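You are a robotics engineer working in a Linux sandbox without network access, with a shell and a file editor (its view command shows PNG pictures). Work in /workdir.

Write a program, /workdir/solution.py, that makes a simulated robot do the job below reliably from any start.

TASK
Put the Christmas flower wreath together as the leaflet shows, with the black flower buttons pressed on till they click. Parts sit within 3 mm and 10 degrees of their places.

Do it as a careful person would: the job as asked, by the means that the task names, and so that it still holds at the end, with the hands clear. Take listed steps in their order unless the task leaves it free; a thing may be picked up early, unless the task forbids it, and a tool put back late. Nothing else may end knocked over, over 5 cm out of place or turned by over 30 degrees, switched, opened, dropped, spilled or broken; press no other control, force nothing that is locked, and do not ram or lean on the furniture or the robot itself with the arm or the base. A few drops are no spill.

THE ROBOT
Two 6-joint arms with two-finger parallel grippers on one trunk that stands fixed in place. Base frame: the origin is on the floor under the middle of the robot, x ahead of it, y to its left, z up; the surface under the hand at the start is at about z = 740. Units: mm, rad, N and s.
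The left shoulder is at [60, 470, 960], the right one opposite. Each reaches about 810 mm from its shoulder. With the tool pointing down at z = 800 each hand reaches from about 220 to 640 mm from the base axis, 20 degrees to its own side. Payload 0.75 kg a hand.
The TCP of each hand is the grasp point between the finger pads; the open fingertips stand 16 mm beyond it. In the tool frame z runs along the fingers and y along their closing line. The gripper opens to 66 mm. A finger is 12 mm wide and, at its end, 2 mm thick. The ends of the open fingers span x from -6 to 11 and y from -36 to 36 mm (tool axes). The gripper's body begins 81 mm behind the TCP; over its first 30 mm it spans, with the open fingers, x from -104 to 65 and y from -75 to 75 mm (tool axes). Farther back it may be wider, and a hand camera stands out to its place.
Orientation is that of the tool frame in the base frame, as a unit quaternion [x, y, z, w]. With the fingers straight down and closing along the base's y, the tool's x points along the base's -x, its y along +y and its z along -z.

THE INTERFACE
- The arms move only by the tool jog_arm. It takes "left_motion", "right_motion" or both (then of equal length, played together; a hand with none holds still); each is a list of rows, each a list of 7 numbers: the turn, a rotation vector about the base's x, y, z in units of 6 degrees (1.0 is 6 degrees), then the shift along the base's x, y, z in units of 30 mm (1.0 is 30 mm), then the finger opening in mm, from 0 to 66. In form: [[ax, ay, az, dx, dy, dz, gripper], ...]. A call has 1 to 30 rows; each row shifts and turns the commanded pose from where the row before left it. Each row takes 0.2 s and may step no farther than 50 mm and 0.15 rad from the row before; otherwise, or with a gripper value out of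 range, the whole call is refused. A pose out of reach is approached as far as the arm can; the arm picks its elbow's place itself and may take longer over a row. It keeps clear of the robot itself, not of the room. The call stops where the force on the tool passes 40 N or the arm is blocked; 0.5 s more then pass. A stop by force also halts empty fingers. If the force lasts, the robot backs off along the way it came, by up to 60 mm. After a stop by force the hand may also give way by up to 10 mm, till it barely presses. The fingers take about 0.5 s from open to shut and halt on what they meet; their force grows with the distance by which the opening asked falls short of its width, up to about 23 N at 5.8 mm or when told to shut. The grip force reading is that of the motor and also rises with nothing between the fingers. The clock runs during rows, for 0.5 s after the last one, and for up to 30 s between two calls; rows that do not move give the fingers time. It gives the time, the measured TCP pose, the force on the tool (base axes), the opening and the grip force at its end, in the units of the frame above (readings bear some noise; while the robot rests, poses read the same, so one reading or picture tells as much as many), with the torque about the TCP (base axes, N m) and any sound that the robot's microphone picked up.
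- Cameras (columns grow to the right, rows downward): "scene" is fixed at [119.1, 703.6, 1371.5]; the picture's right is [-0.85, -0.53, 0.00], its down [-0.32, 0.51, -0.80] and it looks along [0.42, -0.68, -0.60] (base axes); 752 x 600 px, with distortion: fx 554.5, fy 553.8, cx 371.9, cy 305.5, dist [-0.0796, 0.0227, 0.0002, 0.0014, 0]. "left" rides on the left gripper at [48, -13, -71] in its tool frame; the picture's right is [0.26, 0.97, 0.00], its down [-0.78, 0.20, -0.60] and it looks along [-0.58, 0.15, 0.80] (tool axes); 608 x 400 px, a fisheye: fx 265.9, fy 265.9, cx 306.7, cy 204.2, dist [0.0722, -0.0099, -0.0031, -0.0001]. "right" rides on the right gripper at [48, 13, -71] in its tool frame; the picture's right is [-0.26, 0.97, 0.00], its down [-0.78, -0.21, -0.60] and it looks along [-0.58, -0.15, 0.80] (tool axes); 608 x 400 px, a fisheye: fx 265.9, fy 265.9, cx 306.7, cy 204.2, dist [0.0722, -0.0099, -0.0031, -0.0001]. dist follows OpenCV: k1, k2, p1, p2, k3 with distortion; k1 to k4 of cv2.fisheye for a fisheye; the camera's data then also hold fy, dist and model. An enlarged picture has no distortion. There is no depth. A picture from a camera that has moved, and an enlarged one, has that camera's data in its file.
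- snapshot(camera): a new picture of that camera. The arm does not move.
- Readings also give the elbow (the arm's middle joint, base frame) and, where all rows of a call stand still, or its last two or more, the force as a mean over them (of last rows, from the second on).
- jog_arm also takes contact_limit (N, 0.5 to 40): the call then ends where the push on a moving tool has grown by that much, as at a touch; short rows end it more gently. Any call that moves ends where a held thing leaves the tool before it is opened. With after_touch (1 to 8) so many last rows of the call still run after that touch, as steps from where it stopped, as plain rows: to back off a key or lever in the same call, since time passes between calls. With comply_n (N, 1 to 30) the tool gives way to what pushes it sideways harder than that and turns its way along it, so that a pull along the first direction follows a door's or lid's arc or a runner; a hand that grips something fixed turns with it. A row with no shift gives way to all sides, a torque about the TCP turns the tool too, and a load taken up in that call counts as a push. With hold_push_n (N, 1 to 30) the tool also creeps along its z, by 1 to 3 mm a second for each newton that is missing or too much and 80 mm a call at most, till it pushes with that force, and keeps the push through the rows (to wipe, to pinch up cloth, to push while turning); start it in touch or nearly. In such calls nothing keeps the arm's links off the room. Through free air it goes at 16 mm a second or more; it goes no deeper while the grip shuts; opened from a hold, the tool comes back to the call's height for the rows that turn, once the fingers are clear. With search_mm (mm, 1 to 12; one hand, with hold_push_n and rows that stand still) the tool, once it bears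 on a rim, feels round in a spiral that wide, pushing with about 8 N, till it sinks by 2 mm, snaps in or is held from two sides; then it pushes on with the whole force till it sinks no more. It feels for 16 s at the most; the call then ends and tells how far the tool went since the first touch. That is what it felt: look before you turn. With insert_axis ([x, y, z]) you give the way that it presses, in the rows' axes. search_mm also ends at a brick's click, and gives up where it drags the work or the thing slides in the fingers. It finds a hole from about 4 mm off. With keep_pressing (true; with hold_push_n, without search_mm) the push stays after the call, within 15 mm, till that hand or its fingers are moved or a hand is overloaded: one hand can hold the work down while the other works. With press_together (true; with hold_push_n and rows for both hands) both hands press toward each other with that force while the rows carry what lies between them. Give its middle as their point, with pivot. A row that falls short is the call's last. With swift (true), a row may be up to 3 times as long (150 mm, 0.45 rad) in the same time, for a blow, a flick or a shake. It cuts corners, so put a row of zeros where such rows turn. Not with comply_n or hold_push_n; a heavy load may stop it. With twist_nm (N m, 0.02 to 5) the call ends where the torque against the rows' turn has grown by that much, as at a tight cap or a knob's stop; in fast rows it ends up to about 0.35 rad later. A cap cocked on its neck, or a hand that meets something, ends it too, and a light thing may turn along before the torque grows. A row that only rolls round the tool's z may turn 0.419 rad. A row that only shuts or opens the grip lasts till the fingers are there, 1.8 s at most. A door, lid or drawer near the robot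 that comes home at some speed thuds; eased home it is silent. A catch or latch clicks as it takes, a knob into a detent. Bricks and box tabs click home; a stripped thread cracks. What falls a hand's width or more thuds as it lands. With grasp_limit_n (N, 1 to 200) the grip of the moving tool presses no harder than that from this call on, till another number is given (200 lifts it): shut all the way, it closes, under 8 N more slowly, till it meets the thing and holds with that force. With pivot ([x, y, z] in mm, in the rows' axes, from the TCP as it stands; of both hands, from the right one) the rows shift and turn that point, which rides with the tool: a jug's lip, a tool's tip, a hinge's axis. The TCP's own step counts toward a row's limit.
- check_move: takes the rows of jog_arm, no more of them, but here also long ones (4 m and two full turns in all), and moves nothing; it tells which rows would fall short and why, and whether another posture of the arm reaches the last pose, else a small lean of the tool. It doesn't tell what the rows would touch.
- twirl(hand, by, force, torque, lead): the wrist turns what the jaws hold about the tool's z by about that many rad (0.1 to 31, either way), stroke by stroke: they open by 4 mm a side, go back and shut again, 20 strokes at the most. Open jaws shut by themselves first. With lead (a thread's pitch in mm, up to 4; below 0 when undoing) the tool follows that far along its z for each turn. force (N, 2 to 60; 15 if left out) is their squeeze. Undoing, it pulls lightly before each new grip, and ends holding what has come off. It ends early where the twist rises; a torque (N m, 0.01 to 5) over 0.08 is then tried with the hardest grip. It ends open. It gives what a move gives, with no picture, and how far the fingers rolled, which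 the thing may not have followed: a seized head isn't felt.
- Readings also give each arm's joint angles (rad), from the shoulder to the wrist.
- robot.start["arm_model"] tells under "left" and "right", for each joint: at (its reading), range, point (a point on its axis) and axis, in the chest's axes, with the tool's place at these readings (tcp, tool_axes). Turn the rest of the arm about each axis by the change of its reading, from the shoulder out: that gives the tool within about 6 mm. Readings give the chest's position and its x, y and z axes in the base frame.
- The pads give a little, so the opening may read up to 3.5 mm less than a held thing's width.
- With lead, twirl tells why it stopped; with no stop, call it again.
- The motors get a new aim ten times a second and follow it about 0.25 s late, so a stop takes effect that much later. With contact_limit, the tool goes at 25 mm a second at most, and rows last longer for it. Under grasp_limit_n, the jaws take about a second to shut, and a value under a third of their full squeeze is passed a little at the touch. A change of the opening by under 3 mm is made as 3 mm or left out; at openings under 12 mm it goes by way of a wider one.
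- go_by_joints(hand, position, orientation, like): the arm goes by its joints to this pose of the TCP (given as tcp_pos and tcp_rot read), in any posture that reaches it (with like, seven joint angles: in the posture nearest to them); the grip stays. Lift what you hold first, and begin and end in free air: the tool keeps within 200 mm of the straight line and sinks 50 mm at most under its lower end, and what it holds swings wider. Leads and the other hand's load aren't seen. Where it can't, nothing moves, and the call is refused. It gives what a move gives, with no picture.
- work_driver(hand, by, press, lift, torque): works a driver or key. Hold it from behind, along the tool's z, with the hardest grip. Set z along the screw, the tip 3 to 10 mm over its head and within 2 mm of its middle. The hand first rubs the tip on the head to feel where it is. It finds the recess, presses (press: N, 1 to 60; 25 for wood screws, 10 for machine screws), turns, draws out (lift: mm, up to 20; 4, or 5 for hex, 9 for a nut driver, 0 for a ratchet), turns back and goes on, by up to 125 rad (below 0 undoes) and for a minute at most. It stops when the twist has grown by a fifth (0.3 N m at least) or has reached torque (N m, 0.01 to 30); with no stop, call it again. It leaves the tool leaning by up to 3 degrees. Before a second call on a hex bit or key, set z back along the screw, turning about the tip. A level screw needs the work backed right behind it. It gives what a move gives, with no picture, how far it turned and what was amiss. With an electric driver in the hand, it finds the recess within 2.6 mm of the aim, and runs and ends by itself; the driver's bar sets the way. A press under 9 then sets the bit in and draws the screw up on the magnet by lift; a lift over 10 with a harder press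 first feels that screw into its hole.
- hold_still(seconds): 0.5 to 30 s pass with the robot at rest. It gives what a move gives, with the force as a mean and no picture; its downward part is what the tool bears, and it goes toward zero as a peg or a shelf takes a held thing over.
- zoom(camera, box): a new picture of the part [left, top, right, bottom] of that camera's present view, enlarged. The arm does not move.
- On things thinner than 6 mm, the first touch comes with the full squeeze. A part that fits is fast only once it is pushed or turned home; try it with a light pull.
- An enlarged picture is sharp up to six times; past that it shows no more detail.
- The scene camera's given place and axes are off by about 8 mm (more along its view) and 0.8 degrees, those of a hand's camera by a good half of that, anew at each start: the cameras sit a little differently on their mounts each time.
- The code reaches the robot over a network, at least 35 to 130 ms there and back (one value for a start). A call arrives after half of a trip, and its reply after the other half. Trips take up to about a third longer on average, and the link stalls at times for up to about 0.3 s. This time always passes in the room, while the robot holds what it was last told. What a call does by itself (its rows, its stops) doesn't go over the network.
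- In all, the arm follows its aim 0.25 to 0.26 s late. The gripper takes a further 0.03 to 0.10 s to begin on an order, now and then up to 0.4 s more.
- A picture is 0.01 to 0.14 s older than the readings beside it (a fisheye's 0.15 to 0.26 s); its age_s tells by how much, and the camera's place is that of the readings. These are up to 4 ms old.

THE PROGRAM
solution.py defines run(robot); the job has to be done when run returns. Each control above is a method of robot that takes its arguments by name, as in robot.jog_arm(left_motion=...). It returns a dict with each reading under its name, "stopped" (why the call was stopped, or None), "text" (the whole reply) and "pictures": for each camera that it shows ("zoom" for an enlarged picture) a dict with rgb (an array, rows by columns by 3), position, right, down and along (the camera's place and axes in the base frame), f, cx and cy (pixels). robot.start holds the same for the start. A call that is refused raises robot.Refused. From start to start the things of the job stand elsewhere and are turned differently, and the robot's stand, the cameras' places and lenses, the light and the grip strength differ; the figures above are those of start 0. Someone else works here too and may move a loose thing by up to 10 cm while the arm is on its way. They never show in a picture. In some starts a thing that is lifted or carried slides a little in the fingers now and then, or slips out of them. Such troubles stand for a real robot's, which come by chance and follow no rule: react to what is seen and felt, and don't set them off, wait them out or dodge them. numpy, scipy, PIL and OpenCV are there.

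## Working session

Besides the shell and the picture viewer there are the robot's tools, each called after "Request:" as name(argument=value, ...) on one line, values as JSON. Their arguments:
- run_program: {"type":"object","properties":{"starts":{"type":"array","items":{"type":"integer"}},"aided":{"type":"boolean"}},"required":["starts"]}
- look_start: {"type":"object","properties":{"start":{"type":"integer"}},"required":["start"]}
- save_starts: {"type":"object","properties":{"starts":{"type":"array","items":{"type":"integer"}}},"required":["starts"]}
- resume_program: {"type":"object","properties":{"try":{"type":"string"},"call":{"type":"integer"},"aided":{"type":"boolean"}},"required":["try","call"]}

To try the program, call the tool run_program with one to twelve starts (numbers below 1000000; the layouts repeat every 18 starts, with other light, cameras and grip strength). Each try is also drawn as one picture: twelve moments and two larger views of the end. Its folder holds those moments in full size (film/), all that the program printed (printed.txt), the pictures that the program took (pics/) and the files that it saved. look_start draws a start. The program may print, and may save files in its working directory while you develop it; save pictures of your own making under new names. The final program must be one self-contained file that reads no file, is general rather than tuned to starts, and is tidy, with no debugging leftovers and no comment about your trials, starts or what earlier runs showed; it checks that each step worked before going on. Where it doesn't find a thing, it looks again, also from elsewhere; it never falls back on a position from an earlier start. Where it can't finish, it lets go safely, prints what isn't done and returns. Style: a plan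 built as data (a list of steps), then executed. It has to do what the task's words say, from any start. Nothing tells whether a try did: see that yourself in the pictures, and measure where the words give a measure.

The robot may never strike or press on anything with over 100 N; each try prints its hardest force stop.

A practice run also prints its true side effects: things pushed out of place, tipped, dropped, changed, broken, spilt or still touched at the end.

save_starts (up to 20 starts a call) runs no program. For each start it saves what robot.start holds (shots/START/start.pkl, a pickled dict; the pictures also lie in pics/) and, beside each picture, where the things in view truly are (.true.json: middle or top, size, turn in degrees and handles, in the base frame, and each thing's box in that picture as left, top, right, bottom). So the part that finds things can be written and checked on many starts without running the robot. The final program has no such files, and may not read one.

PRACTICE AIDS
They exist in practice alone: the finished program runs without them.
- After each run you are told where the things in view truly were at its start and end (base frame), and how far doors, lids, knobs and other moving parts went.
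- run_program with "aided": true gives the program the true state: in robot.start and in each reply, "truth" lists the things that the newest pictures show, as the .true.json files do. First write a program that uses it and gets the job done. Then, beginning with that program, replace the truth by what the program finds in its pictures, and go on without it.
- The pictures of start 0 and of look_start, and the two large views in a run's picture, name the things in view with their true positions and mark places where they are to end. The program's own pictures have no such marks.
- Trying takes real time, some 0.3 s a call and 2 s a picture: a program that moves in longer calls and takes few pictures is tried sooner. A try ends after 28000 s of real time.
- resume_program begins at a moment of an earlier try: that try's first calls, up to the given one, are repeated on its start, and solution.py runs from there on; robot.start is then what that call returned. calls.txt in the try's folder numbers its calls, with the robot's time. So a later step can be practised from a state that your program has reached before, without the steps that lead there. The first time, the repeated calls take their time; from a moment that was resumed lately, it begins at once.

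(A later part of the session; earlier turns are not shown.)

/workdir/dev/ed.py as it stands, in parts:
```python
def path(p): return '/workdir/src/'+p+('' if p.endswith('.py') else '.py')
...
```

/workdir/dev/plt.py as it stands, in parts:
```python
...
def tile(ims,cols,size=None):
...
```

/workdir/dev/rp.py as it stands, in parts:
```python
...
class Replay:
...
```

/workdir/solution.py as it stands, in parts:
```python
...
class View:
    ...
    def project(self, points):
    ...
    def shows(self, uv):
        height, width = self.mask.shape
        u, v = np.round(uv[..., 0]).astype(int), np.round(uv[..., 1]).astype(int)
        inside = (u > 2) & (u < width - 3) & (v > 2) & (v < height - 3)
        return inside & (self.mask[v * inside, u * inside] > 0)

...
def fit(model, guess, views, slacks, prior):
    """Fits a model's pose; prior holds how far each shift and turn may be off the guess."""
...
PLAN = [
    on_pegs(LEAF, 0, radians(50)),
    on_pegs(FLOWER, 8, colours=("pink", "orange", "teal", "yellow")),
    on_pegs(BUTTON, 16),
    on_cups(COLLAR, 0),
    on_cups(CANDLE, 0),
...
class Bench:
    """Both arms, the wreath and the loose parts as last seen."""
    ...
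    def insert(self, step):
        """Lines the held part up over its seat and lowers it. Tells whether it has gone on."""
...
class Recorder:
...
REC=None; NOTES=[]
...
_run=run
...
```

```bash
cd /workdir && sed -n 341,648p src/70_job*
```

```text
            rise = kind.middle(part.T)[2] + kind.height / 2 + kind.hover - hand[2, 3]
            back = hand @ pose(z=rise / hand[2, 2])
            return back if arm.reaches(back) else raised(hand, rise)

        for _ in range(3):
            self.travel(hover())
            self.see_part(part, 25)
            hand, pitch = self.choose_grip(part)
            if apart(hover(), arm.pose) < 14 and norm(offset(hand, arm.pose)[3:]) < 0.4:
                break
        grip, arm.opening = inv(part.T) @ hand, opening_for(kind)
        for _ in range(3):
            arm.land(part.T @ grip, 1.2)
            found = refit(kind, part.T, [self.close_view(kind, part.T)], 3)
            error = offset(found.T @ grip, arm.pose)
            note('at grip',error[:3],np.degrees(error[3:]),found.quality)  #DEV
            if found.quality < kind.least * 0.9:
                raise Trouble(f"the {kind.name} is not between the fingers")
            part.T = settled(found.T)
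            if norm(error[:2]) < 2 and abs(error[2]) < 1.5:
                break
        arm.grip(SHUT)
        note('gap',arm.gap)  #DEV
        if not -4.5 < arm.gap - kind.width < 2:
            raise Trouble(f"the fingers missed the {kind.name}")
        self.parts.remove(part)
        self.held = Part(kind, inv(arm.pose) @ part.T, part.colour)
        arm.move(raised(arm.pose, 20), raised(arm.pose, 35), pace=8)
        return pitch

    def let_go(self, opening, rise):
        self.arm.grip(opening)
        self.held = None
        self.arm.move(raised(self.arm.pose, rise), pace=12)

    def free_spot(self):
        """A bare place on the table, on the outer side of this arm's board."""
        outward = np.sign(self.arm.shoulder[1])
        floor = Floor((440, outward * 580))
        for x in (440, 350):
            floor.add(self.view_of((x, outward * 580), 300))
        floor.close()
        spots = np.add.outer(np.arange(370, 521, 10), 1j * outward * np.arange(450, 691, 10)).ravel()
        worth = np.minimum(floor.room(spots), 80) - abs(spots - complex(420, outward * 520)) / 10
        dev_floor(floor,None)  #DEV
        note('spot',spots[worth.argmax()],floor.room(spots)[worth.argmax()])  #DEV
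        return np.array([spots[worth.argmax()].real, spots[worth.argmax()].imag])

    def set_down(self, pitch=None):
        """Puts the held part on the table with the hand at that pitch, or else upright."""
        arm, held, kind = self.arm, self.held, self.held.kind
        spot = self.free_spot()
        if pitch is None:
            pitch = -np.arctan2(held.T[0, 2], held.T[2, 2])
            pitch = pitch if kind is CANDLE else np.clip(pitch, *PITCH_RANGE)
        tilted = pose(pitch=pitch) @ held.T
        middle, bottom = kind.middle(tilted), apply(tilted, np.vstack(kind.bodies()))[:, 2].min()
        hands = [pose(*spot, TABLE, k * pi / 12) @ pose(-middle[0], -middle[1], -bottom, 0, pitch) for k in range(24)]
        hand = self.best_pose(hands, OPEN)
        if hand is None:
            raise Trouble(f"there is no room to set the {kind.name} down")
        self.travel(raised(hand, 40))
        arm.land(raised(hand, 8), 2)
        arm.sink(24, 6, 2)
        arm.push(-4)
        self.parts.append(Part(kind, pose(*spot, TABLE), held.colour, arm.side))
        self.stray = spot
        self.let_go(opening_for(kind), kind.height + 25)

    # Mounting

    def hand_at(self, step):
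        """The hand's poses that put the held part on a seat."""
        return [self.wreath.T @ step.seat @ turn @ inv(self.held.T) for turn in step.kind.turns()]

    def observe(self, doubt, lifted=True):
        """Measures the held part and the ring; tells whether the ring is where it was expected."""
        view = self.arm.look()
        self.see_held(view, lifted)
        return self.see_ring(self.past_held(view), doubt) < 15

    def insert(self, step):
        """Lines the held part up over its seat and lowers it. Tells whether it has gone on."""
        arm, kind = self.arm, step.kind
        rise = step.entry - step.seat[2, 3]

        def goal():
            return min(self.hand_at(step), key=lambda T: norm(offset(T, arm.pose)[3:]))

        def misfit():
            error = offset(arm.pose @ self.held.T, goal() @ self.held.T)
            note('misfit',rot(-UP*heading(arm.pose))@error[:3],np.degrees(error[3:]))  #DEV
            return error

        for attempt in range(4):
            arm.land(raised(goal(), rise + 4), 0.6, self.held.T[:3, 3])
            if not self.observe(1):
                return False
            error = misfit()
            if norm(error[:2]) < 0.8 + 0.2 * attempt and norm(error[3:]) < 0.04:
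                break
        else:
            return False
        arm.sounds.clear()
        arm.sink(error[2] + (-2 if kind is BUTTON else 2), 9, 6)
        self.observe(1, lifted=False)
        error = misfit()
        if norm(error[:2]) < 3 and error[2] < {BUTTON: 5.5, CANDLE: 4.5}.get(kind, 3.3):
            return True
        arm.move(raised(goal(), rise + 8), pace=6)
        return False

    def place(self, step):
        arm, kind = self.arm, step.kind
        for attempt in range(8):
            hand = self.best_pose(self.hand_at(step), kind.width + 8)
            if hand is None:
                raise Trouble("the seat is out of reach")
            self.travel(raised(hand, step.entry - step.seat[2, 3] + 32 + 25 * (attempt % 3)))
            if not self.observe(6):
                self.find_ring()
            elif self.insert(step):
                break
        else:
            raise Trouble(f"the {kind.name} does not go on")
        if kind is BUTTON:
            self.press()
        self.let_go(kind.width + 10, max(35, kind.height - kind.grips[0][2, 3] + 12))
        if kind is BUTTON:
            self.click_home(step)
        self.check(step)

    def has_clicked(self):
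        return self.arm.sounds[-1:] not in ([], ["pop"])

    def press(self):
        """Presses down harder and harder until it clicks, then takes the push back."""
        arm, depth = self.arm, 0
        while depth < 60 and not self.has_clicked():
            force = arm.push(2.5)
            depth += 2.5
            note('push',depth,force,ps(arm.pose))  #DEV
            if force > 36 or arm.reply["stopped"]:
                break
        if not arm.reply["stopped"]:
            arm.push(-depth)

    def click_home(self, step):
        """Presses with shut fingertips on a button that sits on its peg and has not clicked."""
        arm = self.arm
        for _ in range(3):
            if self.has_clicked():
                return
            arm.grip(SHUT)
            self.see_ring(arm.look(), 1.5)
            top = apply(self.wreath.T @ step.seat, UP * (BUTTON.height + 6))
            arm.land(pose(*top, heading(arm.pose)), 0.8)
            self.press()
            self.let_go(opening_for(BUTTON), 30)

    def check(self, step):
        """Counts a step as done if its part is seen to sit in its place, or has clicked home."""
        kind, view = step.kind, self.arm.look()
        self.wreath.done.append(step)
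        if self.see_ring(view, 1.5) == np.inf:
            self.find_ring()
            self.travel(self.arm.vantage(apply(self.wreath.T, step.seat[:3, 3]), 190))
            view = self.arm.look()
            self.see_ring(view, 6)
        seat = self.wreath.T @ step.seat
        found = refit(kind, seat, [self.close_view(kind, seat) if kind is BUTTON else view], 3)
        error = offset(found.T, seat)
        note('CHECK',step.kind.name,ps(inv(seat)@found.T),found.quality)  #DEV
        seated = found.quality > kind.least and norm(error[:3]) < 2.8 and norm(error[3:]) < radians(8)
        if not (self.has_clicked() if kind is BUTTON else seated):
            self.wreath.done.remove(step)
            self.stray = seat[:2, 3]
            raise Trouble(f"the {kind.name} does not sit in its place")
        self.stray, self.setbacks = None, []

    # The course of the work

    def advance(self, todo):
        """Mounts one of the parts that are still to go on, or lays it better for that."""
        arm = self.arms[self.source(todo).side]
        self.use(arm)
        todo = [step for step in todo if any(part.side == arm.side for part in self.loose([step]))]
        if not self.in_reach(todo, arm, 12):
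            self.bring_ring(todo, arm)
        if not self.in_reach(todo, arm, 12):
            raise Trouble("the ring cannot be brought within reach")
        step = self.in_reach(todo, arm, 12)[0]
        note('STEP',step.kind.name,step.colour,ps(step.seat))  #DEV
        part = self.source([step])
        try:
            pitch = self.pick(part)
        except Trouble:
            self.setbacks.append(frame(arm.pose[:3, :3], part.T[:3, 3]))
            raise
        if pitch is None:
            self.place(step)
        else:
            self.set_down(pitch)

    def empty_hand(self):
        arm = self.arm
        if self.held and arm.gap > 5:
            arm.move(raised(arm.pose, 40), pace=8)
            try:
                self.set_down()
            except Trouble as trouble:
                note('TROUBLE in set_down',trouble)  #DEV
                if arm.gap > 5:
                    arm.sink(arm.pose[2, 3] - TABLE, 5, 5)
        if self.held:
            self.stray = arm.pose[:2, 3]
        self.let_go(min(max(arm.opening, arm.gap + 14), OPEN), 40 * (arm.pose[2, 3] < TABLE + 120))

    def recover(self, kind):
        """After a setback: frees the hand and looks at everything anew."""
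        self.empty_hand()
        self.find_ring()
        self.restock()
        if self.stray is not None:
            self.take_stock(self.stray, [kind], 260)

    def withdraw(self):
        """Leaves both hands empty and clear of the work."""
        try:
            self.empty_hand()
            self.park()
        except (Trouble, self.robot.Refused) as trouble:
            print(f"The {self.arm.side} arm is not parked, because {trouble}.")

    def work_through(self, stage):
        idle, trouble = 0, None
        while todo := [step for step in stage if step not in self.wreath.done]:
            if idle == PATIENCE:
                raise trouble or Trouble(f"the {todo[0].kind.name} will not stand up")
            count = len(self.wreath.done)
            try:
                if trouble:
                    self.recover(todo[0].kind)
                trouble = None
                self.advance(todo)
            except Trouble as setback:
                note('TROUBLE',setback)  #DEV
                trouble = setback
            idle = 0 if len(self.wreath.done) > count else idle + 1


def settled(T):
    """A pose as it is at rest on a level ground: standing, lying or on its head."""
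    if abs(T[2, 2]) > 0.7:
        return upright(T) if T[2, 2] > 0 else pose(*T[:3, 3], pitch=pi)
    return pose(*T[:3, 3], np.arctan2(T[1, 2], T[0, 2]), pi / 2)


def grip_choices(part):
    """Sets of hand poses on a part, the best first, each with the pitch to set the part down with.

    A pitch of None means that the part can be mounted from that grip. A part that is far off is
    first brought near. A button that lies, or stands on its head, is tipped up a quarter turn at a time.
    """
    kind, T = part.kind, part.T

    def standing(slants):
        return [T @ turn @ grip @ pose(pitch=-radians(slant))
                for turn in kind.turns() for grip in kind.grips for slant in slants]

    def tipped(yaws, pitch):
        return [pose(*apply(T, UP * 6), yaw, radians(pitch)) @ pose(z=-2.5) for yaw in yaws]

    if T[2, 2] > 0.7:
        yield standing(kind.slants), None
        for slant in (15, 30, 42):
            yield standing([slant]), -radians(slant)
        return
    head = np.arctan2(T[1, 2], T[0, 2])
    fore, back = ([head], [head + pi]) if T[2, 2] > -0.7 else [np.arange(24) * pi / 12] * 2
    for yaws, taken, left in ((back, -33, 30), (fore, 30, -35), (back, -25, 33), (fore, 22, -40)):
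        yield tipped(yaws, taken), radians(left)
    for pitch in (0, -15, 15, -30, 30, -42):
        yield tipped([*fore, *back], pitch), radians(pitch)


def seat_reach(kind):
    return 548 + WRIST[2] * np.sin(radians(kind.slants[0]))


def opening_for(kind):
    return min(kind.width + (12 if kind is BUTTON else 16), OPEN)


def run(robot):
    bench = Bench(robot)
    try:
        bench.prepare()
        for stage in PLAN:
            bench.work_through(stage)
    except (Trouble, robot.Refused) as trouble:
        print(f"Stopped, because {trouble}.")
    bench.withdraw()
    missing = [step for stage in PLAN for step in stage if step not in bench.wreath.done]
    for step in missing:
        print(f"Not mounted: {step.colour or 'a'} {step.kind.name}")
    if not missing:
        print("The wreath is complete.")
```

```bash
cd /workdir && cat dev/tail.py dev/rp.py dev/t5.py dev/n.sh dev/pp.py dev/build.sh dev/stage.sh dev/ed.py; ls runs | tail -30; nproc; df -h /workdir | tail -1
```

```text
# ================= development only
import pickle, time, traceback
class Recorder:
    def __init__(s, robot):
        s.r=robot; s.start=robot.start; s.Refused=robot.Refused; s.log=[]; s.n=0
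        s.first=s.strip(robot.start)
    def strip(s, reply):
        r=dict(reply)
        if r.get('pictures'): r['pictures']={k:{a:b for a,b in p.items() if a!='rgb'} for k,p in r['pictures'].items()}
        return r
    def __getattr__(s, name):
        def call(**k):
            s.n+=1
            try: reply=getattr(s.r,name)(**k)
            except s.Refused as e:
                s.log.append((name,k,str(e))); note('REFUSED',name,e); raise
            s.log.append((name,k,s.strip(reply))); s.t=reply.get('time_s',s.__dict__.get('t',0))
            if reply.get('stopped') or any('out of reach' in a for a in reply): note('STOP',name,reply['stopped'],[a for a in reply if 'reach' in a])
            return reply
        return call
REC=None; NOTES=[]
def note(*a):
    s=' '.join(np.array2string(x,precision=2,suppress_small=True,max_line_width=200) if isinstance(x,np.ndarray) else '%.2f'%x if isinstance(x,float) else str(x) for x in a)
    s='[%d %.0f] '%(REC.n,REC.__dict__.get('t',0))+s if REC else s
    NOTES.append(s)
    if ECHO: print(s)
ECHO=False
def ps(T): return np.r_[T[:3,3],np.degrees(np.r_[lean(T)[:2],heading(T)])]
_run=run
def run(robot):
    global REC
    REC=Recorder(robot); t0=time.process_time()
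    try: _run(REC)
    except Exception:
        note(traceback.format_exc()); print(traceback.format_exc()[-600:])
    finally:
        note('cpu',time.process_time()-t0)
        if not ECHO:
            pickle.dump((REC.first,REC.log),open('log.pkl','wb')); open('notes.txt','w').write('\n'.join(NOTES)+'\n')
def dev_floor(floor,T):
    im=np.dstack([np.where(floor.seen,255,150)]*3).astype(np.uint8); im[floor.distance==0]=(0,0,200); im[floor.edges]=0
    cv2.circle(im,(180,180),61,(0,160,0)); cv2.imwrite(('/workdir/pics/' if ECHO else '')+'floor%03d.png'%REC.n,im[::-1])
"replay helpers"
import pickle,cv2,numpy as np,glob,sys,os
sys.path[:0]=['/workdir','/workdir/dev']
class End(BaseException): pass
class Refused(Exception): pass
def load(d):
    first,log=pickle.load(open(f'/workdir/runs/{d}/log.pkl','rb')); return first,log
def pic(f,meta):
    p=dict(meta); p['rgb']=cv2.imread(f)[:,:,::-1].copy(); return p
class Replay:
    Refused=Refused
    def __init__(s,d,stop=None,base=0):
        s.d=d; s.start,s.log=load(d); s.i=0; s.stop=stop or len(s.log); s.k=0
        n=sum(len(r.get('pictures') or ()) for _,_,r in s.log if not isinstance(r,str))
        s.files=sorted(glob.glob(f'/workdir/runs/{d}/pics/*.png'),key=lambda f:int(os.path.basename(f).split('_')[0]))[-n:]
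    def __getattr__(s,name):
        def call(**k):
            if s.i>=s.stop: raise End()
            n,kk,r=s.log[s.i]; s.i+=1
            if n!=name: print('DIVERGED at',s.i,n,name); raise End()
            if isinstance(r,str): raise Refused(r)
            r=dict(r)
            if r.get('pictures'): r['pictures']={c:pic(s.files[s.k],m) for c,m in r['pictures'].items()}; s.k+=1
            return r
        return call
def draw(S,v,model,T,im=None,k=1,col=(255,0,255)):
    if im is None: im=cv2.resize(v.rgb[:,:,::-1],None,fx=k,fy=k,interpolation=cv2.INTER_CUBIC)
    E=model(S.apply(S.inv(T),v.T[:3,3])); uv=v.project(S.apply(T,E[:,:3])); ok=(E[:,12]>0)&v.shows(uv)
    for u in (uv[ok]+.5)*k-.5: cv2.circle(im,(int(u[0]*16),int(u[1]*16)),11,col,-1,cv2.LINE_AA,4)
    return im
import sys; sys.path.insert(0,'/workdir/dev')
from rp import *
np.set_printoptions(suppress=True,precision=2,linewidth=170)
import plt,solution as S
from solution import *
def state(d,upto,side='left',cal=None):
    "arm and views by call number (no level correction)"
    r=Replay(d); arms={s:Arm(r,s) for s in('left','right')}; V={}
    while r.i<min(len(r.log),upto):
        n,k,rep=r.log[r.i]
        if n in('snapshot','zoom'):
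            a=arms[k['camera']]
            if a.lens is None: a.grip=lambda o:None; a.calibrate()
            else:
                p=getattr(r,n)()['pictures']; p=p.get('zoom') or p[k['camera']]
                V[r.i]=(a.pose,a.gap,View(p,a.pose@a.mount).without(finger_bodies(a.gap),a.pose))
        else:
            r.i+=1
            if not isinstance(rep,str):
                for a in arms.values(): a.take(rep)
    return arms,V
#!/bin/bash
# n.sh run [extra pattern] : short notes
grep -E "STEP|TROUBLE|STOP|CHECK|HEARD|REFUSED|Error|cpu|plan|spot${2:+|$2}" /workdir/runs/$1*/notes.txt | cut -c1-170
"pictures of a run by my call numbers: pp.py run n n n ... (crop: env C=x0,y0,x1,y1)"
import sys; sys.path.insert(0,'/workdir/dev')
from rp import *
import plt
def files(d):
    r=Replay(d); k=0; F={}
    for i,(n,kw,rep) in enumerate(r.log):
        if not isinstance(rep,str) and rep.get('pictures'): F[i+1]=r.files[k]; k+=1
    return F
if __name__=='__main__':
    F=files(sys.argv[1]); ims=[]; c=[int(x) for x in os.environ.get('C','0,0,608,400').split(',')]; k=float(os.environ.get('K',1))
    for n in map(int,sys.argv[2:]):
        n=max(i for i in F if i<=n); im=cv2.imread(F[n]); im=im[c[1]:c[3],c[0]:c[2]] if im.shape[:2]==(400,608) else cv2.resize(im,(c[2]-c[0],c[3]-c[1]),interpolation=cv2.INTER_AREA)
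        im=cv2.resize(im,None,fx=k,fy=k,interpolation=cv2.INTER_CUBIC); cv2.putText(im,str(n),(3,15),0,0.55,(255,0,255),2); ims.append(im)
    cv2.imwrite('/workdir/pics/a.png',plt.tile(ims,max(1,min(len(ims),int(1560//ims[0].shape[1])))))
#!/bin/bash
# build.sh [experiment]  -> solution.py with dev tail ; build.sh final -> clean
cd /workdir
if [ "$1" = final ]; then cat src/*.py | grep -v '#DEV' > solution.py; else cat src/*.py ${1:+dev/$1.py} dev/tail.py > solution.py; fi
python3 -m py_compile solution.py && wc -l solution.py
#!/bin/bash
# stage.sh a b : build with PLAN[a:b], earlier stages taken as done
cd /workdir
cat > dev/x3.py <<EOF
_done=[s for st in PLAN[:$1] for s in st]; PLAN=PLAN[$1:$2]
def _init(self): self.T,self.done=None,list(_done)
Wreath.__init__=_init
$3
EOF
dev/build.sh x3
def path(p): return '/workdir/src/'+p+('' if p.endswith('.py') else '.py')
def sub(p,*pairs):
    p=path(p); s=open(p).read()
    for a,b in pairs:
        assert s.count(a)==1,(p,s.count(a),a)
        s=s.replace(a,b)
    open(p,'w').write(s)
def between(p,a,b,new):
    p=path(p); s=open(p).read(); i=s.index(a); j=s.index(b,i) if b else len(s); open(p,'w').write(s[:i]+new+s[j:])
018_start0
019_start0
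020_start0
021_start15
021_start28
022_start15
023_start15
024_start15
025_start15
026_start0
027_start0
028_start0
029_start101
029_start102
029_start103
029_start104
029_start105
029_start106
030_start108
030_start109
030_start110
030_start111
030_start112
030_start114
030_start115
030_start116
030_start117
030_start118
030_start120
030_start123
2
/dev/vda        252G  4.1G   78G   5% /
```

View /workdir/start0/pics/000_scene.png

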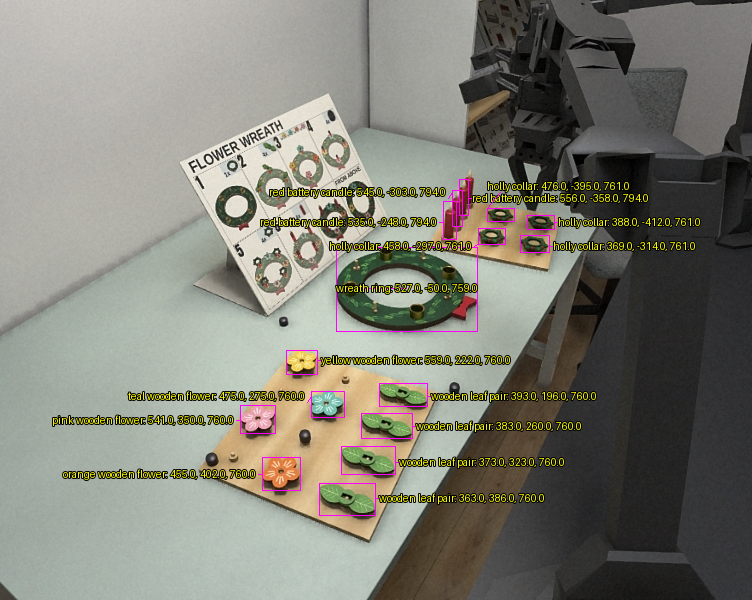

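```bash
cd /workdir && dev/n.sh 030_start118 'misfit|slid|band gap' | head -150; ls runs/030_start118 runs/030_start118/film
```

```text
[44 60] STEP leaf pair None [ -0.  -97.5   0.    0.    0.  -40. ]
[59 86] misfit [ 1.03 -1.64 28.77] [0.16 0.05 0.45]
[63 94] misfit [-1.16  0.17 27.76] [ 0.06  0.04 -0.02]
[66 99] misfit [ 0.04 -0.1  29.12] [-0.21  0.19  0.28]
[72 106] misfit [0.25 0.37 0.45] [0.28 0.19 0.18]
[75 109] CHECK leaf pair [-0.22 -0.21  0.78 -0.51 -0.34  0.25] 0.68
[75 109] STEP leaf pair None [ -97.5    0.     0.     0.     0.  -130. ]
[92 138] misfit [ 0.32  0.37 28.91] [ 0.37 -0.2   0.39]
[98 145] misfit [-0.31 -0.2   0.53] [-0.19  0.26  0.5 ]
[101 148] CHECK leaf pair [ 0.35  0.15  0.72 -0.38 -0.25  0.59] 0.73
[113 163] plan -33.60 0 7 687 -27.10 left [-19.03  12.24  -1.57]
[118 171] band gap 51.10
[119 173] slid [ 519.96  109.2   753.81   -0.03    0.08 -125.77] [ 520.82  108.9  -125.86] 50.80
[121 175] slid [ 525.67  114.67  754.13   -0.06   -0.07 -148.43] [ 524.9   112.82 -148.36] 50.80
[123 178] slid [ 528.54  117.72  753.31    0.09    0.24 -170.97] [ 528.97  116.75 -170.86] 50.90
[125 180] slid [533.5  120.14 754.34   0.02  -0.08 167.19] [533.05 120.67 166.64] 50.90
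[129 183] plan -37.46 1 7 333 -32.55 left [15.61  3.52 -1.31]
[134 192] band gap 51.50
[135 193] slid [532.42 121.51 753.49  -0.09   0.05 148.77] [532.68 120.22 148.77] 51.50
[137 195] slid [530.23 122.12 754.01   0.16   0.08 130.38] [528.68 120.2  130.02] 51.50
[139 197] slid [524.78 119.62 754.24   0.04  -0.07 111.57] [524.68 120.18 111.27] 51.50
[141 198] slid [520.12 118.9  754.17  -0.17   0.18  93.42] [520.68 120.17  92.52] 51.50
[145 202] plan -40.75 2 7 0 inf None 0
[145 202] STEP leaf pair None [  0.   97.5   0.    0.    0.  140. ]
[161 233] misfit [-0.15 -0.23 28.05] [0.05 0.24 0.52]
[167 240] misfit [-0.64  0.04  0.11] [0.01 0.   0.62]
[170 242] CHECK leaf pair [-0.17  0.46 -0.03  0.49  0.28  0.77] 0.70
[170 242] STEP leaf pair None [97.5  0.   0.   0.   0.  50. ]
[188 276] misfit [ 0.01  0.54 28.06] [0.25 0.27 0.19]
[194 283] misfit [-0.22  0.47  0.72] [0.15 0.2  0.56]
[197 285] CHECK leaf pair [ 0.35 -0.26  0.8  -0.33 -0.41  0.9 ] 0.77
[197 285] STEP flower orange [ 0.  97.5  8.   0.   0.  90. ]
[211 310] misfit [ 0.14  0.45 20.78] [-0.23  0.14  0.12]
[216 316] misfit [-0.25  0.25  0.3 ] [-0.43  0.07  0.22]
[219 318] CHECK flower [-0.21  0.42  0.32 -0.07  0.47  0.28] 0.93
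[219 318] STEP flower pink [97.5  0.   8.   0.   0.   0. ]
[231 337] misfit [-0.19 -0.15 20.  ] [ 0.02 -0.25  0.38]
[236 342] misfit [-0.32 -0.22  0.35] [-0.02 -0.38  0.35]
[239 345] CHECK flower [ 0.24  0.17  0.79 -0.04 -0.38  0.32] 0.93
[251 359] plan -30.53 0 7 228 -24.03 left [ 7.96 -0.79  1.31]
[257 372] band gap 51.10
[258 373] slid [519.99 121.92 753.92   0.12  -0.02 112.99] [520.5  122.04 113.23] 50.60
[260 375] slid [524.19 127.66 754.32   0.15  -0.04 131.64] [520.55 124.04 131.98] 50.40
[262 377] slid [520.23 125.83 754.38   0.07   0.   150.35] [520.59 126.04 150.73] 50.40
[264 378] slid [520.99 127.63 754.     0.     0.02 168.81] [520.63 128.04 169.48] 50.40
[268 382] plan -34.05 1 7 170 -24.88 left [ 13.91 -29.91   0.26]
[273 390] band gap 51.50
[274 392] slid [ 510.29  156.11  754.29   -0.01    0.09 -177.01] [ 511.58  158.41 -176.25] 51.50
[278 395] plan -32.74 1 7 278 -25.88 left [-15.97   0.94   0.  ]
[283 402] band gap 51.50
[284 403] slid [ 523.44  157.56  753.66   -0.06    0.23 -176.7 ] [ 526.83  157.23 -176.6 ] 51.30
[288 407] plan -33.92 1 7 209 -25.95 left [ 2.17 31.93 -0.26]
[293 413] band gap 51.50
[294 414] slid [527.45 131.55 753.66   0.06   0.13 170.59] [525.79 126.29 168.97] 51.30
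[296 416] slid [527.38 127.45 753.55   0.15   0.22 170.14] [525.79 126.29 168.97] 51.30
[300 419] plan -31.40 1 7 235 -24.61 left [  3.8 -23.7   0. ]
[305 426] band gap 51.50
[306 427] slid [527.26 151.1  754.23  -0.22   0.04 170.61] [527.87 152.43 170.96] 51.30
[310 431] plan -33.27 1 7 179 -27.14 left [-6.63 -9.16  1.57]
[315 438] band gap 51.30
[316 440] slid [ 528.52  156.96  754.05    0.11   -0.02 -166.72] [ 527.84  154.86 -166.53] 50.20
[318 443] slid [ 531.85  156.77  754.24    0.22   -0.07 -144.98] [ 529.84  156.86 -144.03] 50.20
[320 445] slid [ 533.68  161.06  754.25    0.06    0.01 -121.66] [ 531.84  158.86 -121.53] 50.20
[322 447] slid [534.23 160.83 754.08  -0.02  -0.01 -99.26] [533.83 160.86 -99.03] 50.00
[326 450] STEP flower yellow [ -0.  -97.5   8.    0.    0.  -90. ]
[340 472] misfit [-0.17  0.34 20.62] [0.2  0.02 0.03]
[344 476] misfit [ 0.04 -0.42  7.36] [ 0.08 -0.1   0.07]
[351 486] misfit [ 0.41 -0.13 19.7 ] [0.12 0.07 0.36]
[355 490] misfit [ 0.27 -0.44  7.32] [-0.1   0.05  0.42]
[364 505] misfit [-0.2  -1.12 20.  ] [-0.21 -0.16  0.26]
[366 507] misfit [ 0.17  0.42 20.71] [ 0.19 -0.14 -0.11]
[370 512] misfit [ 0.19 -0.2   7.36] [ 0.01  0.   -0.04]
[378 523] misfit [ 0.41 -0.09 19.51] [0.21 0.12 0.28]
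[382 527] misfit [ 0.27 -0.43  7.33] [ 0.07 -0.02  0.34]
[390 539] misfit [ 0.01  0.48 20.21] [ 0.14 -0.07  0.24]
[394 543] misfit [ 0.33 -0.4   7.25] [ 0.04 -0.28  0.28]
[400 550] misfit [ 0.42  0.3  20.85] [-0.01  0.05  0.64]
[404 554] misfit [ 0.27 -0.43  7.22] [-0.17 -0.01  0.71]
[412 565] misfit [ 0.09 -0.58 20.18] [0.03 0.01 0.35]
[416 570] misfit [ 0.28 -0.42  7.3 ] [0.05 0.04 0.36]
[422 576] misfit [ 0.89  0.13 20.16] [0.33 0.08 0.24]
[426 584] misfit [ 0.23  0.06 21.27] [-0.28  0.02  0.12]
[430 588] misfit [ 0.51 -0.04  7.28] [-0.28 -0.11  0.19]
[431 590] TROUBLE the flower does not go on
[438 600] spot (520+690j) 62.77
[461 637] STEP flower yellow [ -0.  -97.5   8.    0.    0.  -90. ]
[475 660] misfit [ 0.17 -0.35 20.76] [ 0.24  0.23 -0.01]
[478 663] misfit [ 0.42 -0.83 13.19] [0.23 0.12 0.02]
[484 670] misfit [-0.88 -0.23 20.24] [-0.23  0.35  0.26]
[486 672] misfit [ 0.18  0.73 19.96] [0.05 0.18 0.1 ]
[490 676] misfit [ 0.33 -0.31  7.44] [-0.12 -0.03  0.01]
[497 686] misfit [-0.21 -0.49 22.06] [-0.3   0.2   0.21]
[500 689] misfit [ 0.35 -0.44 13.04] [-0.32  0.31  0.23]
[506 695] misfit [ 0.14  0.38 19.25] [0.23 0.24 0.03]
[510 699] misfit [ 0.11 -0.3   7.43] [ 0.13  0.18 -0.04]
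[518 711] misfit [ 0.22  0.23 20.54] [ 0.08 -0.02  0.35]
[522 715] misfit [ 0.19 -0.34  7.4 ] [0.06 0.03 0.28]
[529 725] misfit [ 0.25 -0.15 20.38] [-0.24  0.82  0.55]
[533 729] misfit [ 0.2 -0.3  7.4] [-0.14  0.95  0.5 ]
[540 738] misfit [-0.5   0.06 19.36] [-0.13 -0.04 -0.03]
[544 742] misfit [-0.09 -0.32  7.36] [-0.26 -0.15 -0.13]
[550 748] misfit [-0.25 -0.22 21.03] [ 0.44 -0.04 -0.05]
[554 752] misfit [-0.3  -0.31  7.38] [-0.09 -0.05  0.28]
[555 754] TROUBLE the flower does not go on
[562 764] spot (520+690j) 57.31
[586 803] STEP flower yellow [ -0.  -97.5   8.    0.    0.  -90. ]
[598 821] misfit [ 0.46 -0.52 21.22] [ 0.23 -0.08  0.26]
[601 824] misfit [ 0.6  -0.51 12.91] [0.24 0.01 0.41]
[611 841] misfit [ 0.75 -1.12 20.55] [-0.33 -0.05  0.2 ]
[617 854] misfit [-0.38 -0.4  20.27] [ 0.13  0.03 -0.08]
[621 858] misfit [-0.08 -0.34  7.27] [ 0.07 -0.09 -0.06]
[627 865] misfit [ 0.03  0.14 19.66] [-0.12  0.18  0.34]
[631 869] misfit [ 0.24 -0.37  7.27] [-0.27 -0.1   0.39]
[640 883] misfit [-0.1  -0.48 19.97] [ 0.44 -0.04 -0.14]
[644 887] misfit [ 0.11 -0.37  7.21] [ 0.42  0.22 -0.09]
[651 896] misfit [-0.27  0.09 19.44] [0.29 0.16 0.21]
[655 901] misfit [0.13 0.3  7.26] [ 0.18 -0.14  0.27]
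[661 908] misfit [ 0.28 -0.26 20.55] [ 0.26 -0.22  0.  ]
[665 912] misfit [ 0.44 -0.37  7.24] [-0.32 -0.41  0.1 ]
[675 928] misfit [-0.   -1.44 20.81] [-0.26  0.17  0.11]
[678 934] misfit [ 0.28 -0.14 19.92] [ 0.46 -0.04  0.06]
[682 938] misfit [ 0.35 -0.42  7.18] [ 0.15 -0.1   0.12]
[688 945] misfit [-0.12 -0.09 20.24] [-0.13  0.28  0.1 ]
[692 949] misfit [0.06 0.37 7.26] [-0.23  0.13  0.15]
[693 950] TROUBLE the flower does not go on
[700 960] spot (520+690j) 56.36
[725 1001] STEP flower yellow [ -0.  -97.5   8.    0.    0.  -90. ]
[740 1027] misfit [-0.43  0.04 21.36] [-0.59  1.95 -0.24]
[744 1031] misfit [-0.14 -0.29  7.27] [-0.72  2.11 -0.22]
[753 1045] misfit [ 0.23 -0.5  20.27] [0.17 0.18 0.36]
[757 1050] misfit [0.15 0.09 7.29] [0.18 0.13 0.3 ]
[763 1057] misfit [ 0.49 -0.42 20.84] [0.03 0.02 0.2 ]
[767 1061] misfit [ 0.43 -0.14  7.25] [-0.06 -0.08  0.15]
[773 1067] misfit [-0.57  0.11 20.94] [0.16 0.05 0.17]
[777 1071] misfit [-0.1  -0.37  7.29] [ 0.08 -0.2   0.15]
[787 1088] misfit [-0.04 -0.27 18.6 ] [ 0.11 -0.06  0.24]
[791 1092] misfit [ 0.18 -0.42  7.21] [-0.04 -0.13  0.23]
[801 1110] misfit [ 0.6   0.24 20.1 ] [0.17 0.18 0.31]
[805 1114] misfit [ 0.3  -0.02  7.29] [-0.14  0.02  0.28]
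[811 1120] misfit [-0.18 -0.06 20.74] [-0.01 -0.03  0.25]
[815 1124] misfit [ 0.22 -0.41  7.29] [-0.59 -0.17  0.24]
[824 1139] misfit [ 0.4  -0.22 20.68] [0.18 0.02 0.19]
[828 1143] misfit [ 0.27 -0.4   7.28] [-0.13  0.12  0.43]
[829 1144] TROUBLE the flower does not go on
[836 1154] spot (520+690j) 59.93
[860 1192] STEP flower yellow [ -0.  -97.5   8.    0.    0.  -90. ]
[875 1217] misfit [ 0.48  0.1  20.65] [0.11 0.44 0.29]
[879 1222] misfit [ 0.33 -0.18  7.39] [-0.07  0.31  0.17]
[885 1228] misfit [ 0.28  0.33 19.91] [-0.15 -0.02  0.18]
[889 1232] misfit [ 0.24 -0.35  7.36] [-0.13 -0.1   0.13]
runs/030_start118:
calls.txt
film
film.png
floor1105.png
floor113.png
floor1245.png
floor1373.png
floor1521.png
floor1661.png
floor251.png
floor438.png
floor562.png
floor700.png
floor836.png
floor969.png
log.pkl
notes.txt
pics
printed.txt
solution.py

runs/030_start118/film:
00_0s.png
01_52s.png
02_127s.png
03_202s.png
04_388s.png
05_596s.png
06_818s.png
07_1007s.png
08_1379s.png
09_1696s.png
10_2200s.png
11_2340s.png
```

```bash
cd /workdir && python3 dev/pp.py 030_start118 75 101 117 128 133 144 && cp pics/a.png pics/b.png && python3 dev/pp.py 030_start118 256 267 272 282 314 325
```

```text
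(no output)
```

View /workdir/pics/b.png

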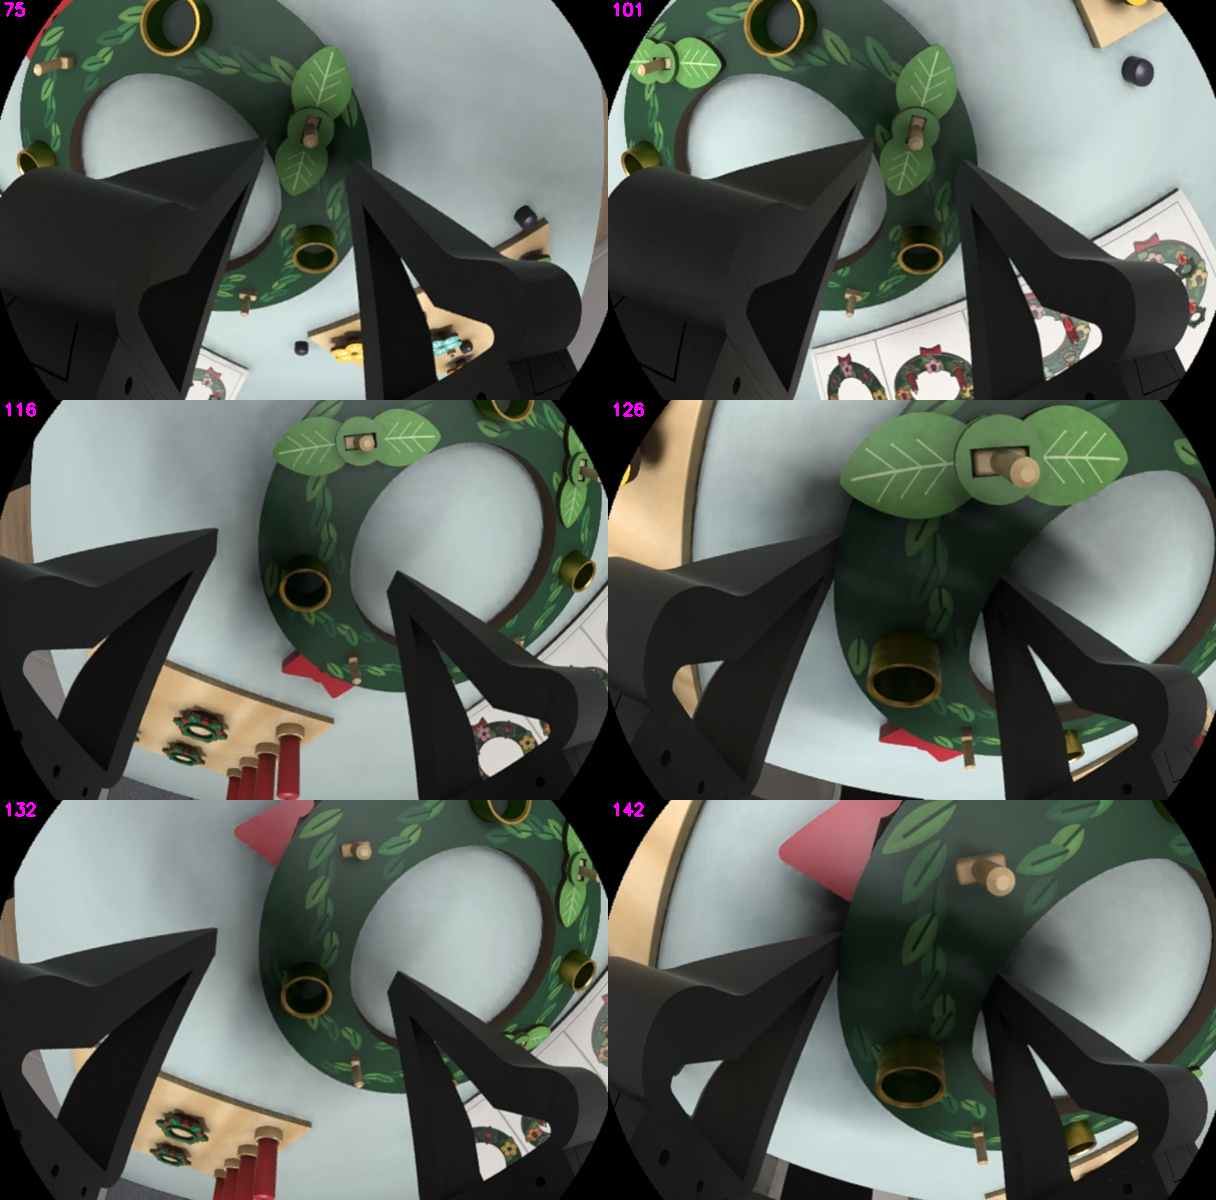

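View /workdir/pics/a.png

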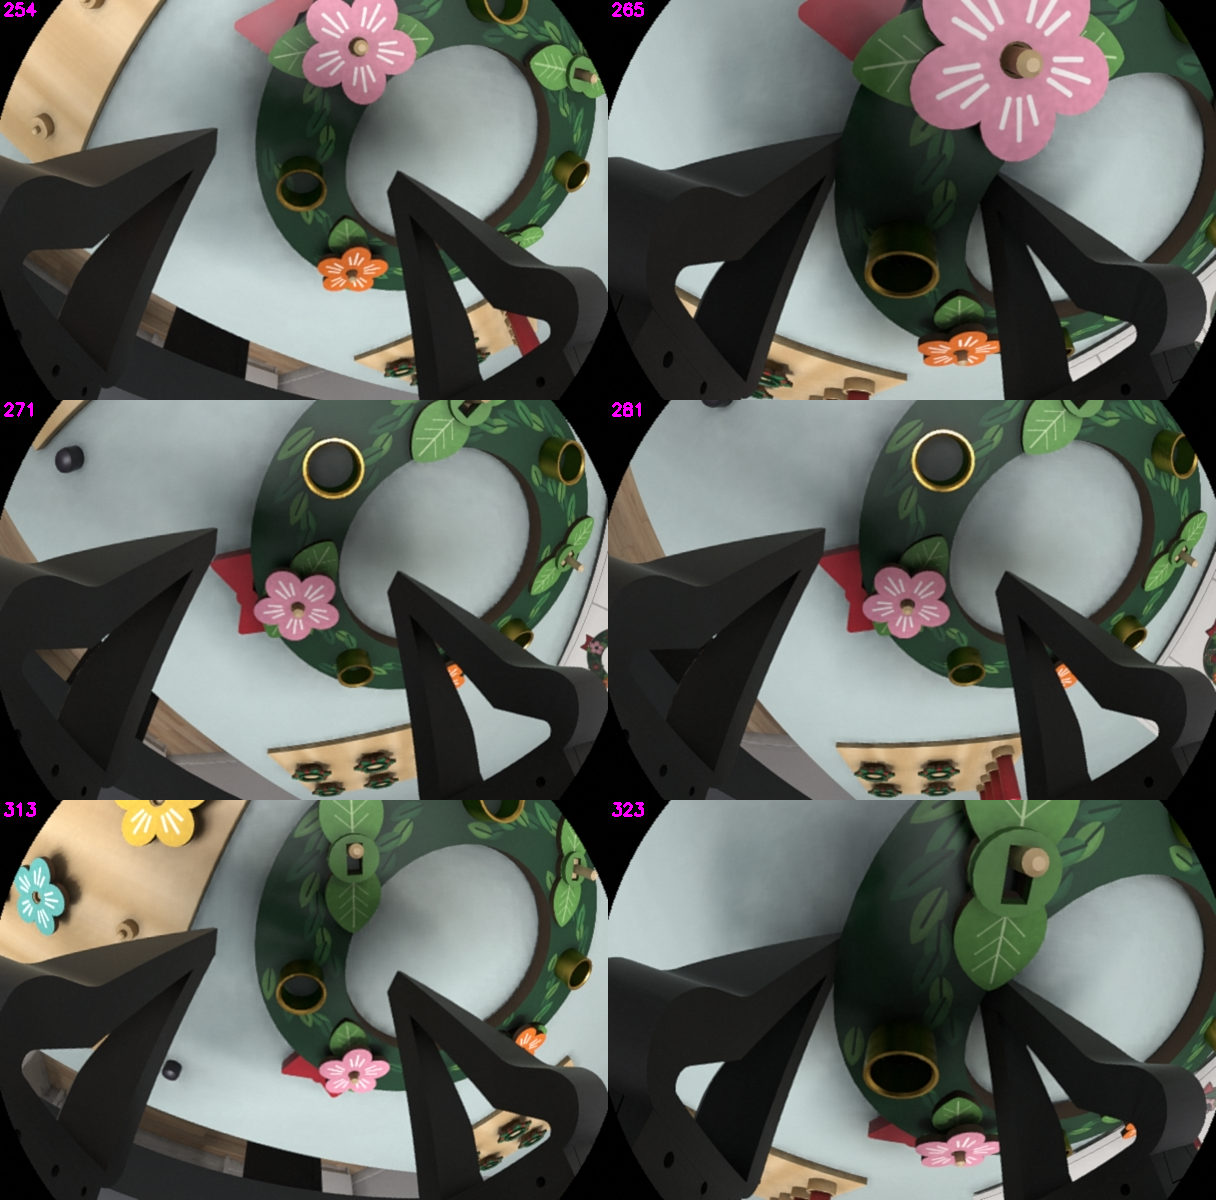

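```bash
cd /workdir && K=0.85 python3 dev/pp.py 030_start118 142 144 148 156 170 183 197 200 207 219 227 239; sed -n 143,200p runs/030_start118/calls.txt | cut -c1-150 | head -5
```

```text
143 200.0 s jog_arm
144 201.8 s jog_arm
145 201.9 s snapshot
146 207.9 s jog_arm
147 208.7 s go_by_joints
```

View /workdir/pics/a.png

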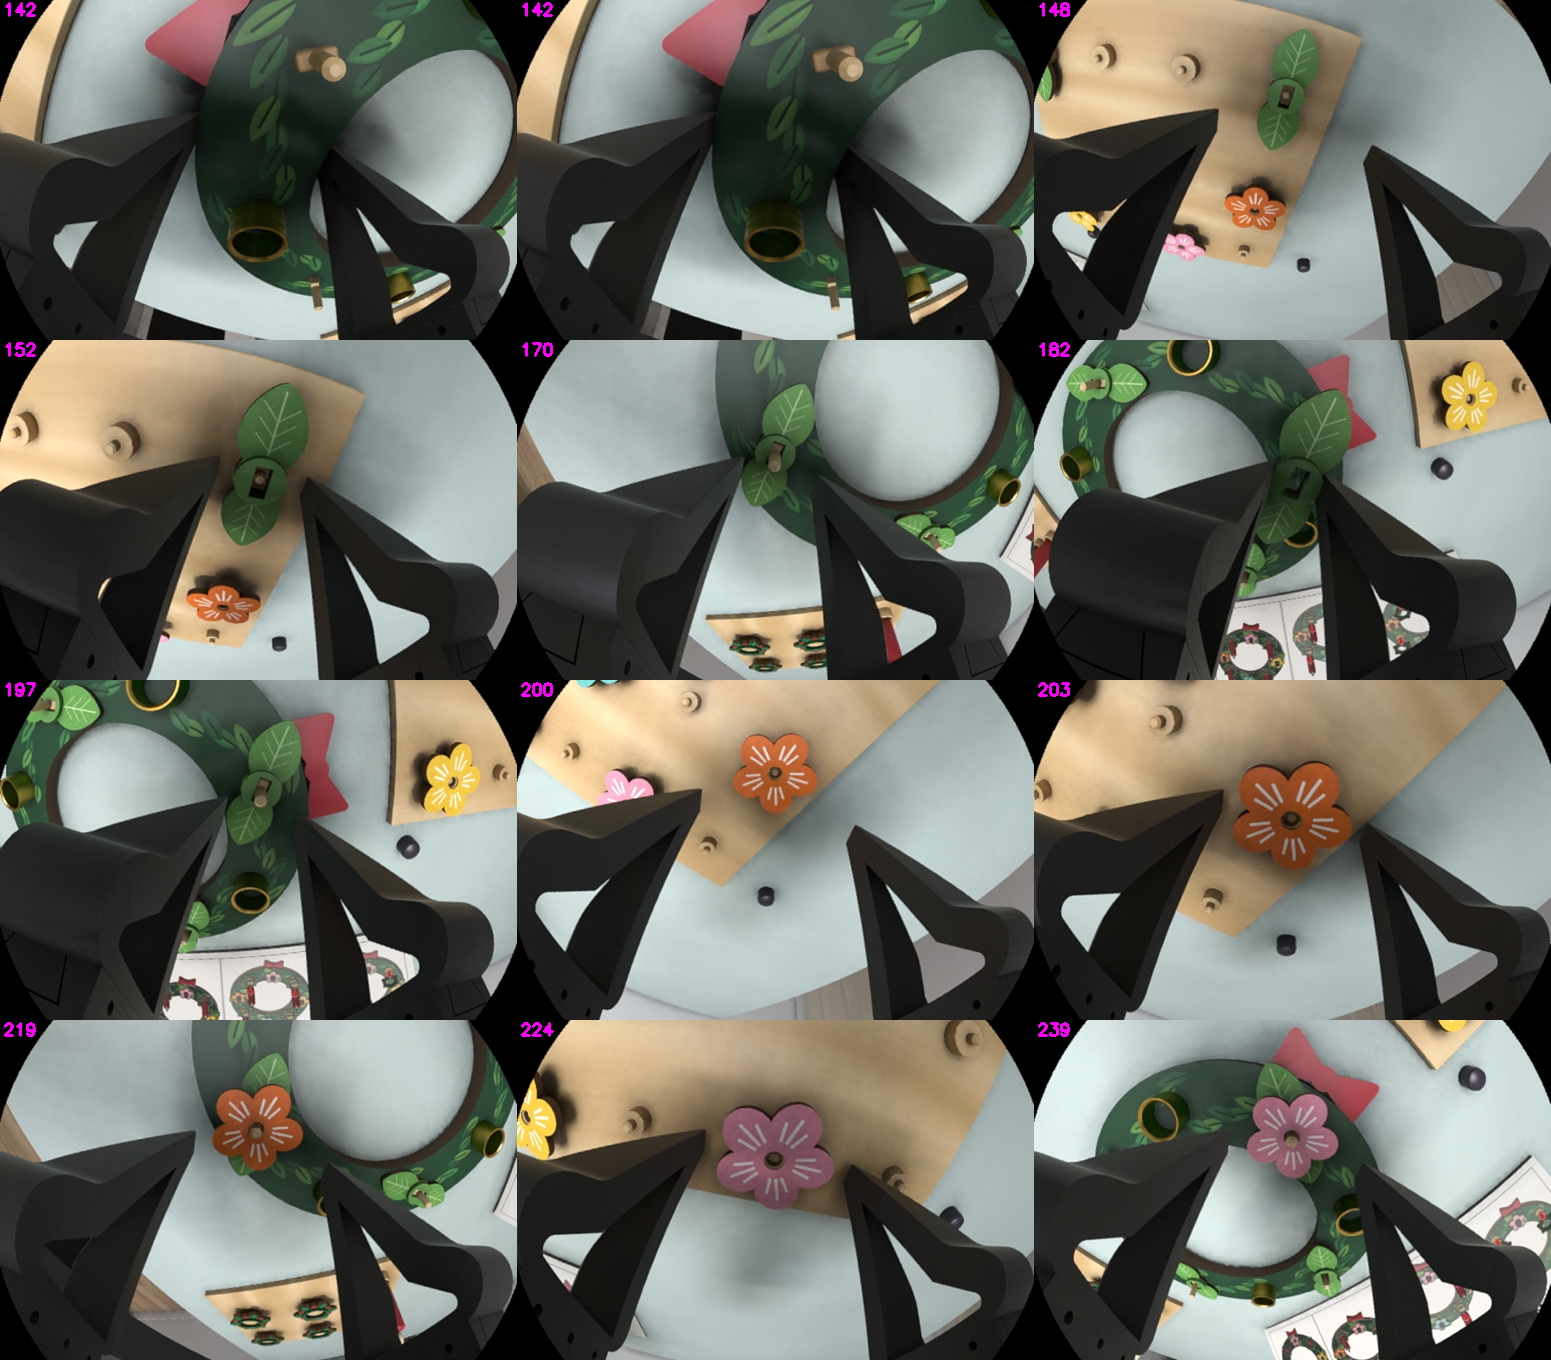

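```bash
cd /workdir && cat > dev/t6.py <<'EOF'
import sys; sys.path.insert(0,'/workdir/dev')
from rp import *
import plt, importlib.util
np.set_printoptions(suppress=True,precision=2,linewidth=170)
def old(d):
    sp=importlib.util.spec_from_file_location('old',f'/workdir/runs/{d}/solution.py'); m=importlib.util.module_from_spec(sp); sys.modules['old']=m; sp.loader.exec_module(m); m.dev_floor=lambda *a:None; return m
def play(S,d,stop):
    S.REC=S.Recorder(Replay(d,stop))
    try: S._run(S.REC)
    except End: pass
EOF
cat > /tmp/a.py <<'EOF'
import sys; sys.path.insert(0,'/workdir/dev')
from t6 import *
d='030_start118'; S=old(d); ims=[]
nr=S.Bench.note_ring
def f(self,found,view):
    nr(self,found,view)
    st=S.PLAN[0][3]
    if S.REC.n>74:
        seat=self.wreath.T@st.seat
        uv=view.project(seat[:3,3]); 
        if view.shows(uv):
            r=S.fit(S.leaf_edges,seat,[view],(0.7,0.5),(.5,.5,.5,.01,.01,.01))
            print(S.REC.n,uv,round(r.quality,2),round(r.support))
            c=np.int32(uv); im=cv2.copyMakeBorder(view.rgb[:,:,::-1],60,60,60,60,0)[c[1]:c[1]+120,c[0]:c[0]+120]
            im=cv2.resize(im,None,fx=1.6,fy=1.6,interpolation=cv2.INTER_CUBIC); cv2.putText(im,str(S.REC.n),(3,15),0,0.55,(255,0,255),2); ims.append(im)
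S.Bench.note_ring=f
play(S,d,270)
cv2.imwrite('/workdir/pics/a.png',plt.tile(ims,8))
EOF
time python3 /tmp/a.py
```

```text
75 [309.8  123.99] 0.72 145
87 [83.95 47.76] 0.74 131
92 [51.64 61.89] 0.81 92
101 [63.15 60.08] 0.77 109
107 [300.76 193.  ] 0.46 100
116 [356.16  40.96] 0.85 180
129 [351.71  51.29] 0.83 166
132 [571.44  66.9 ] 0.71 69
145 [561.76  51.74] 0.74 78
229 [336.6  272.12] 0.07 13
231 [342.72 301.84] 0.09 16
236 [345.28 323.97] 0.14 23
239 [341.23 289.75] 0.07 14
242 [423.15 140.19] 0.1 22
245 [358.19 289.06] 0.11 26
248 [252.65 114.21] 0.09 20
251 [339.57 138.  ] 0.08 18
254 [566.87  68.56] 0.08 9
268 [567.22  76.88] 0.12 15
real	0m15.629s
user	0m15.666s
sys	0m0.401s
```

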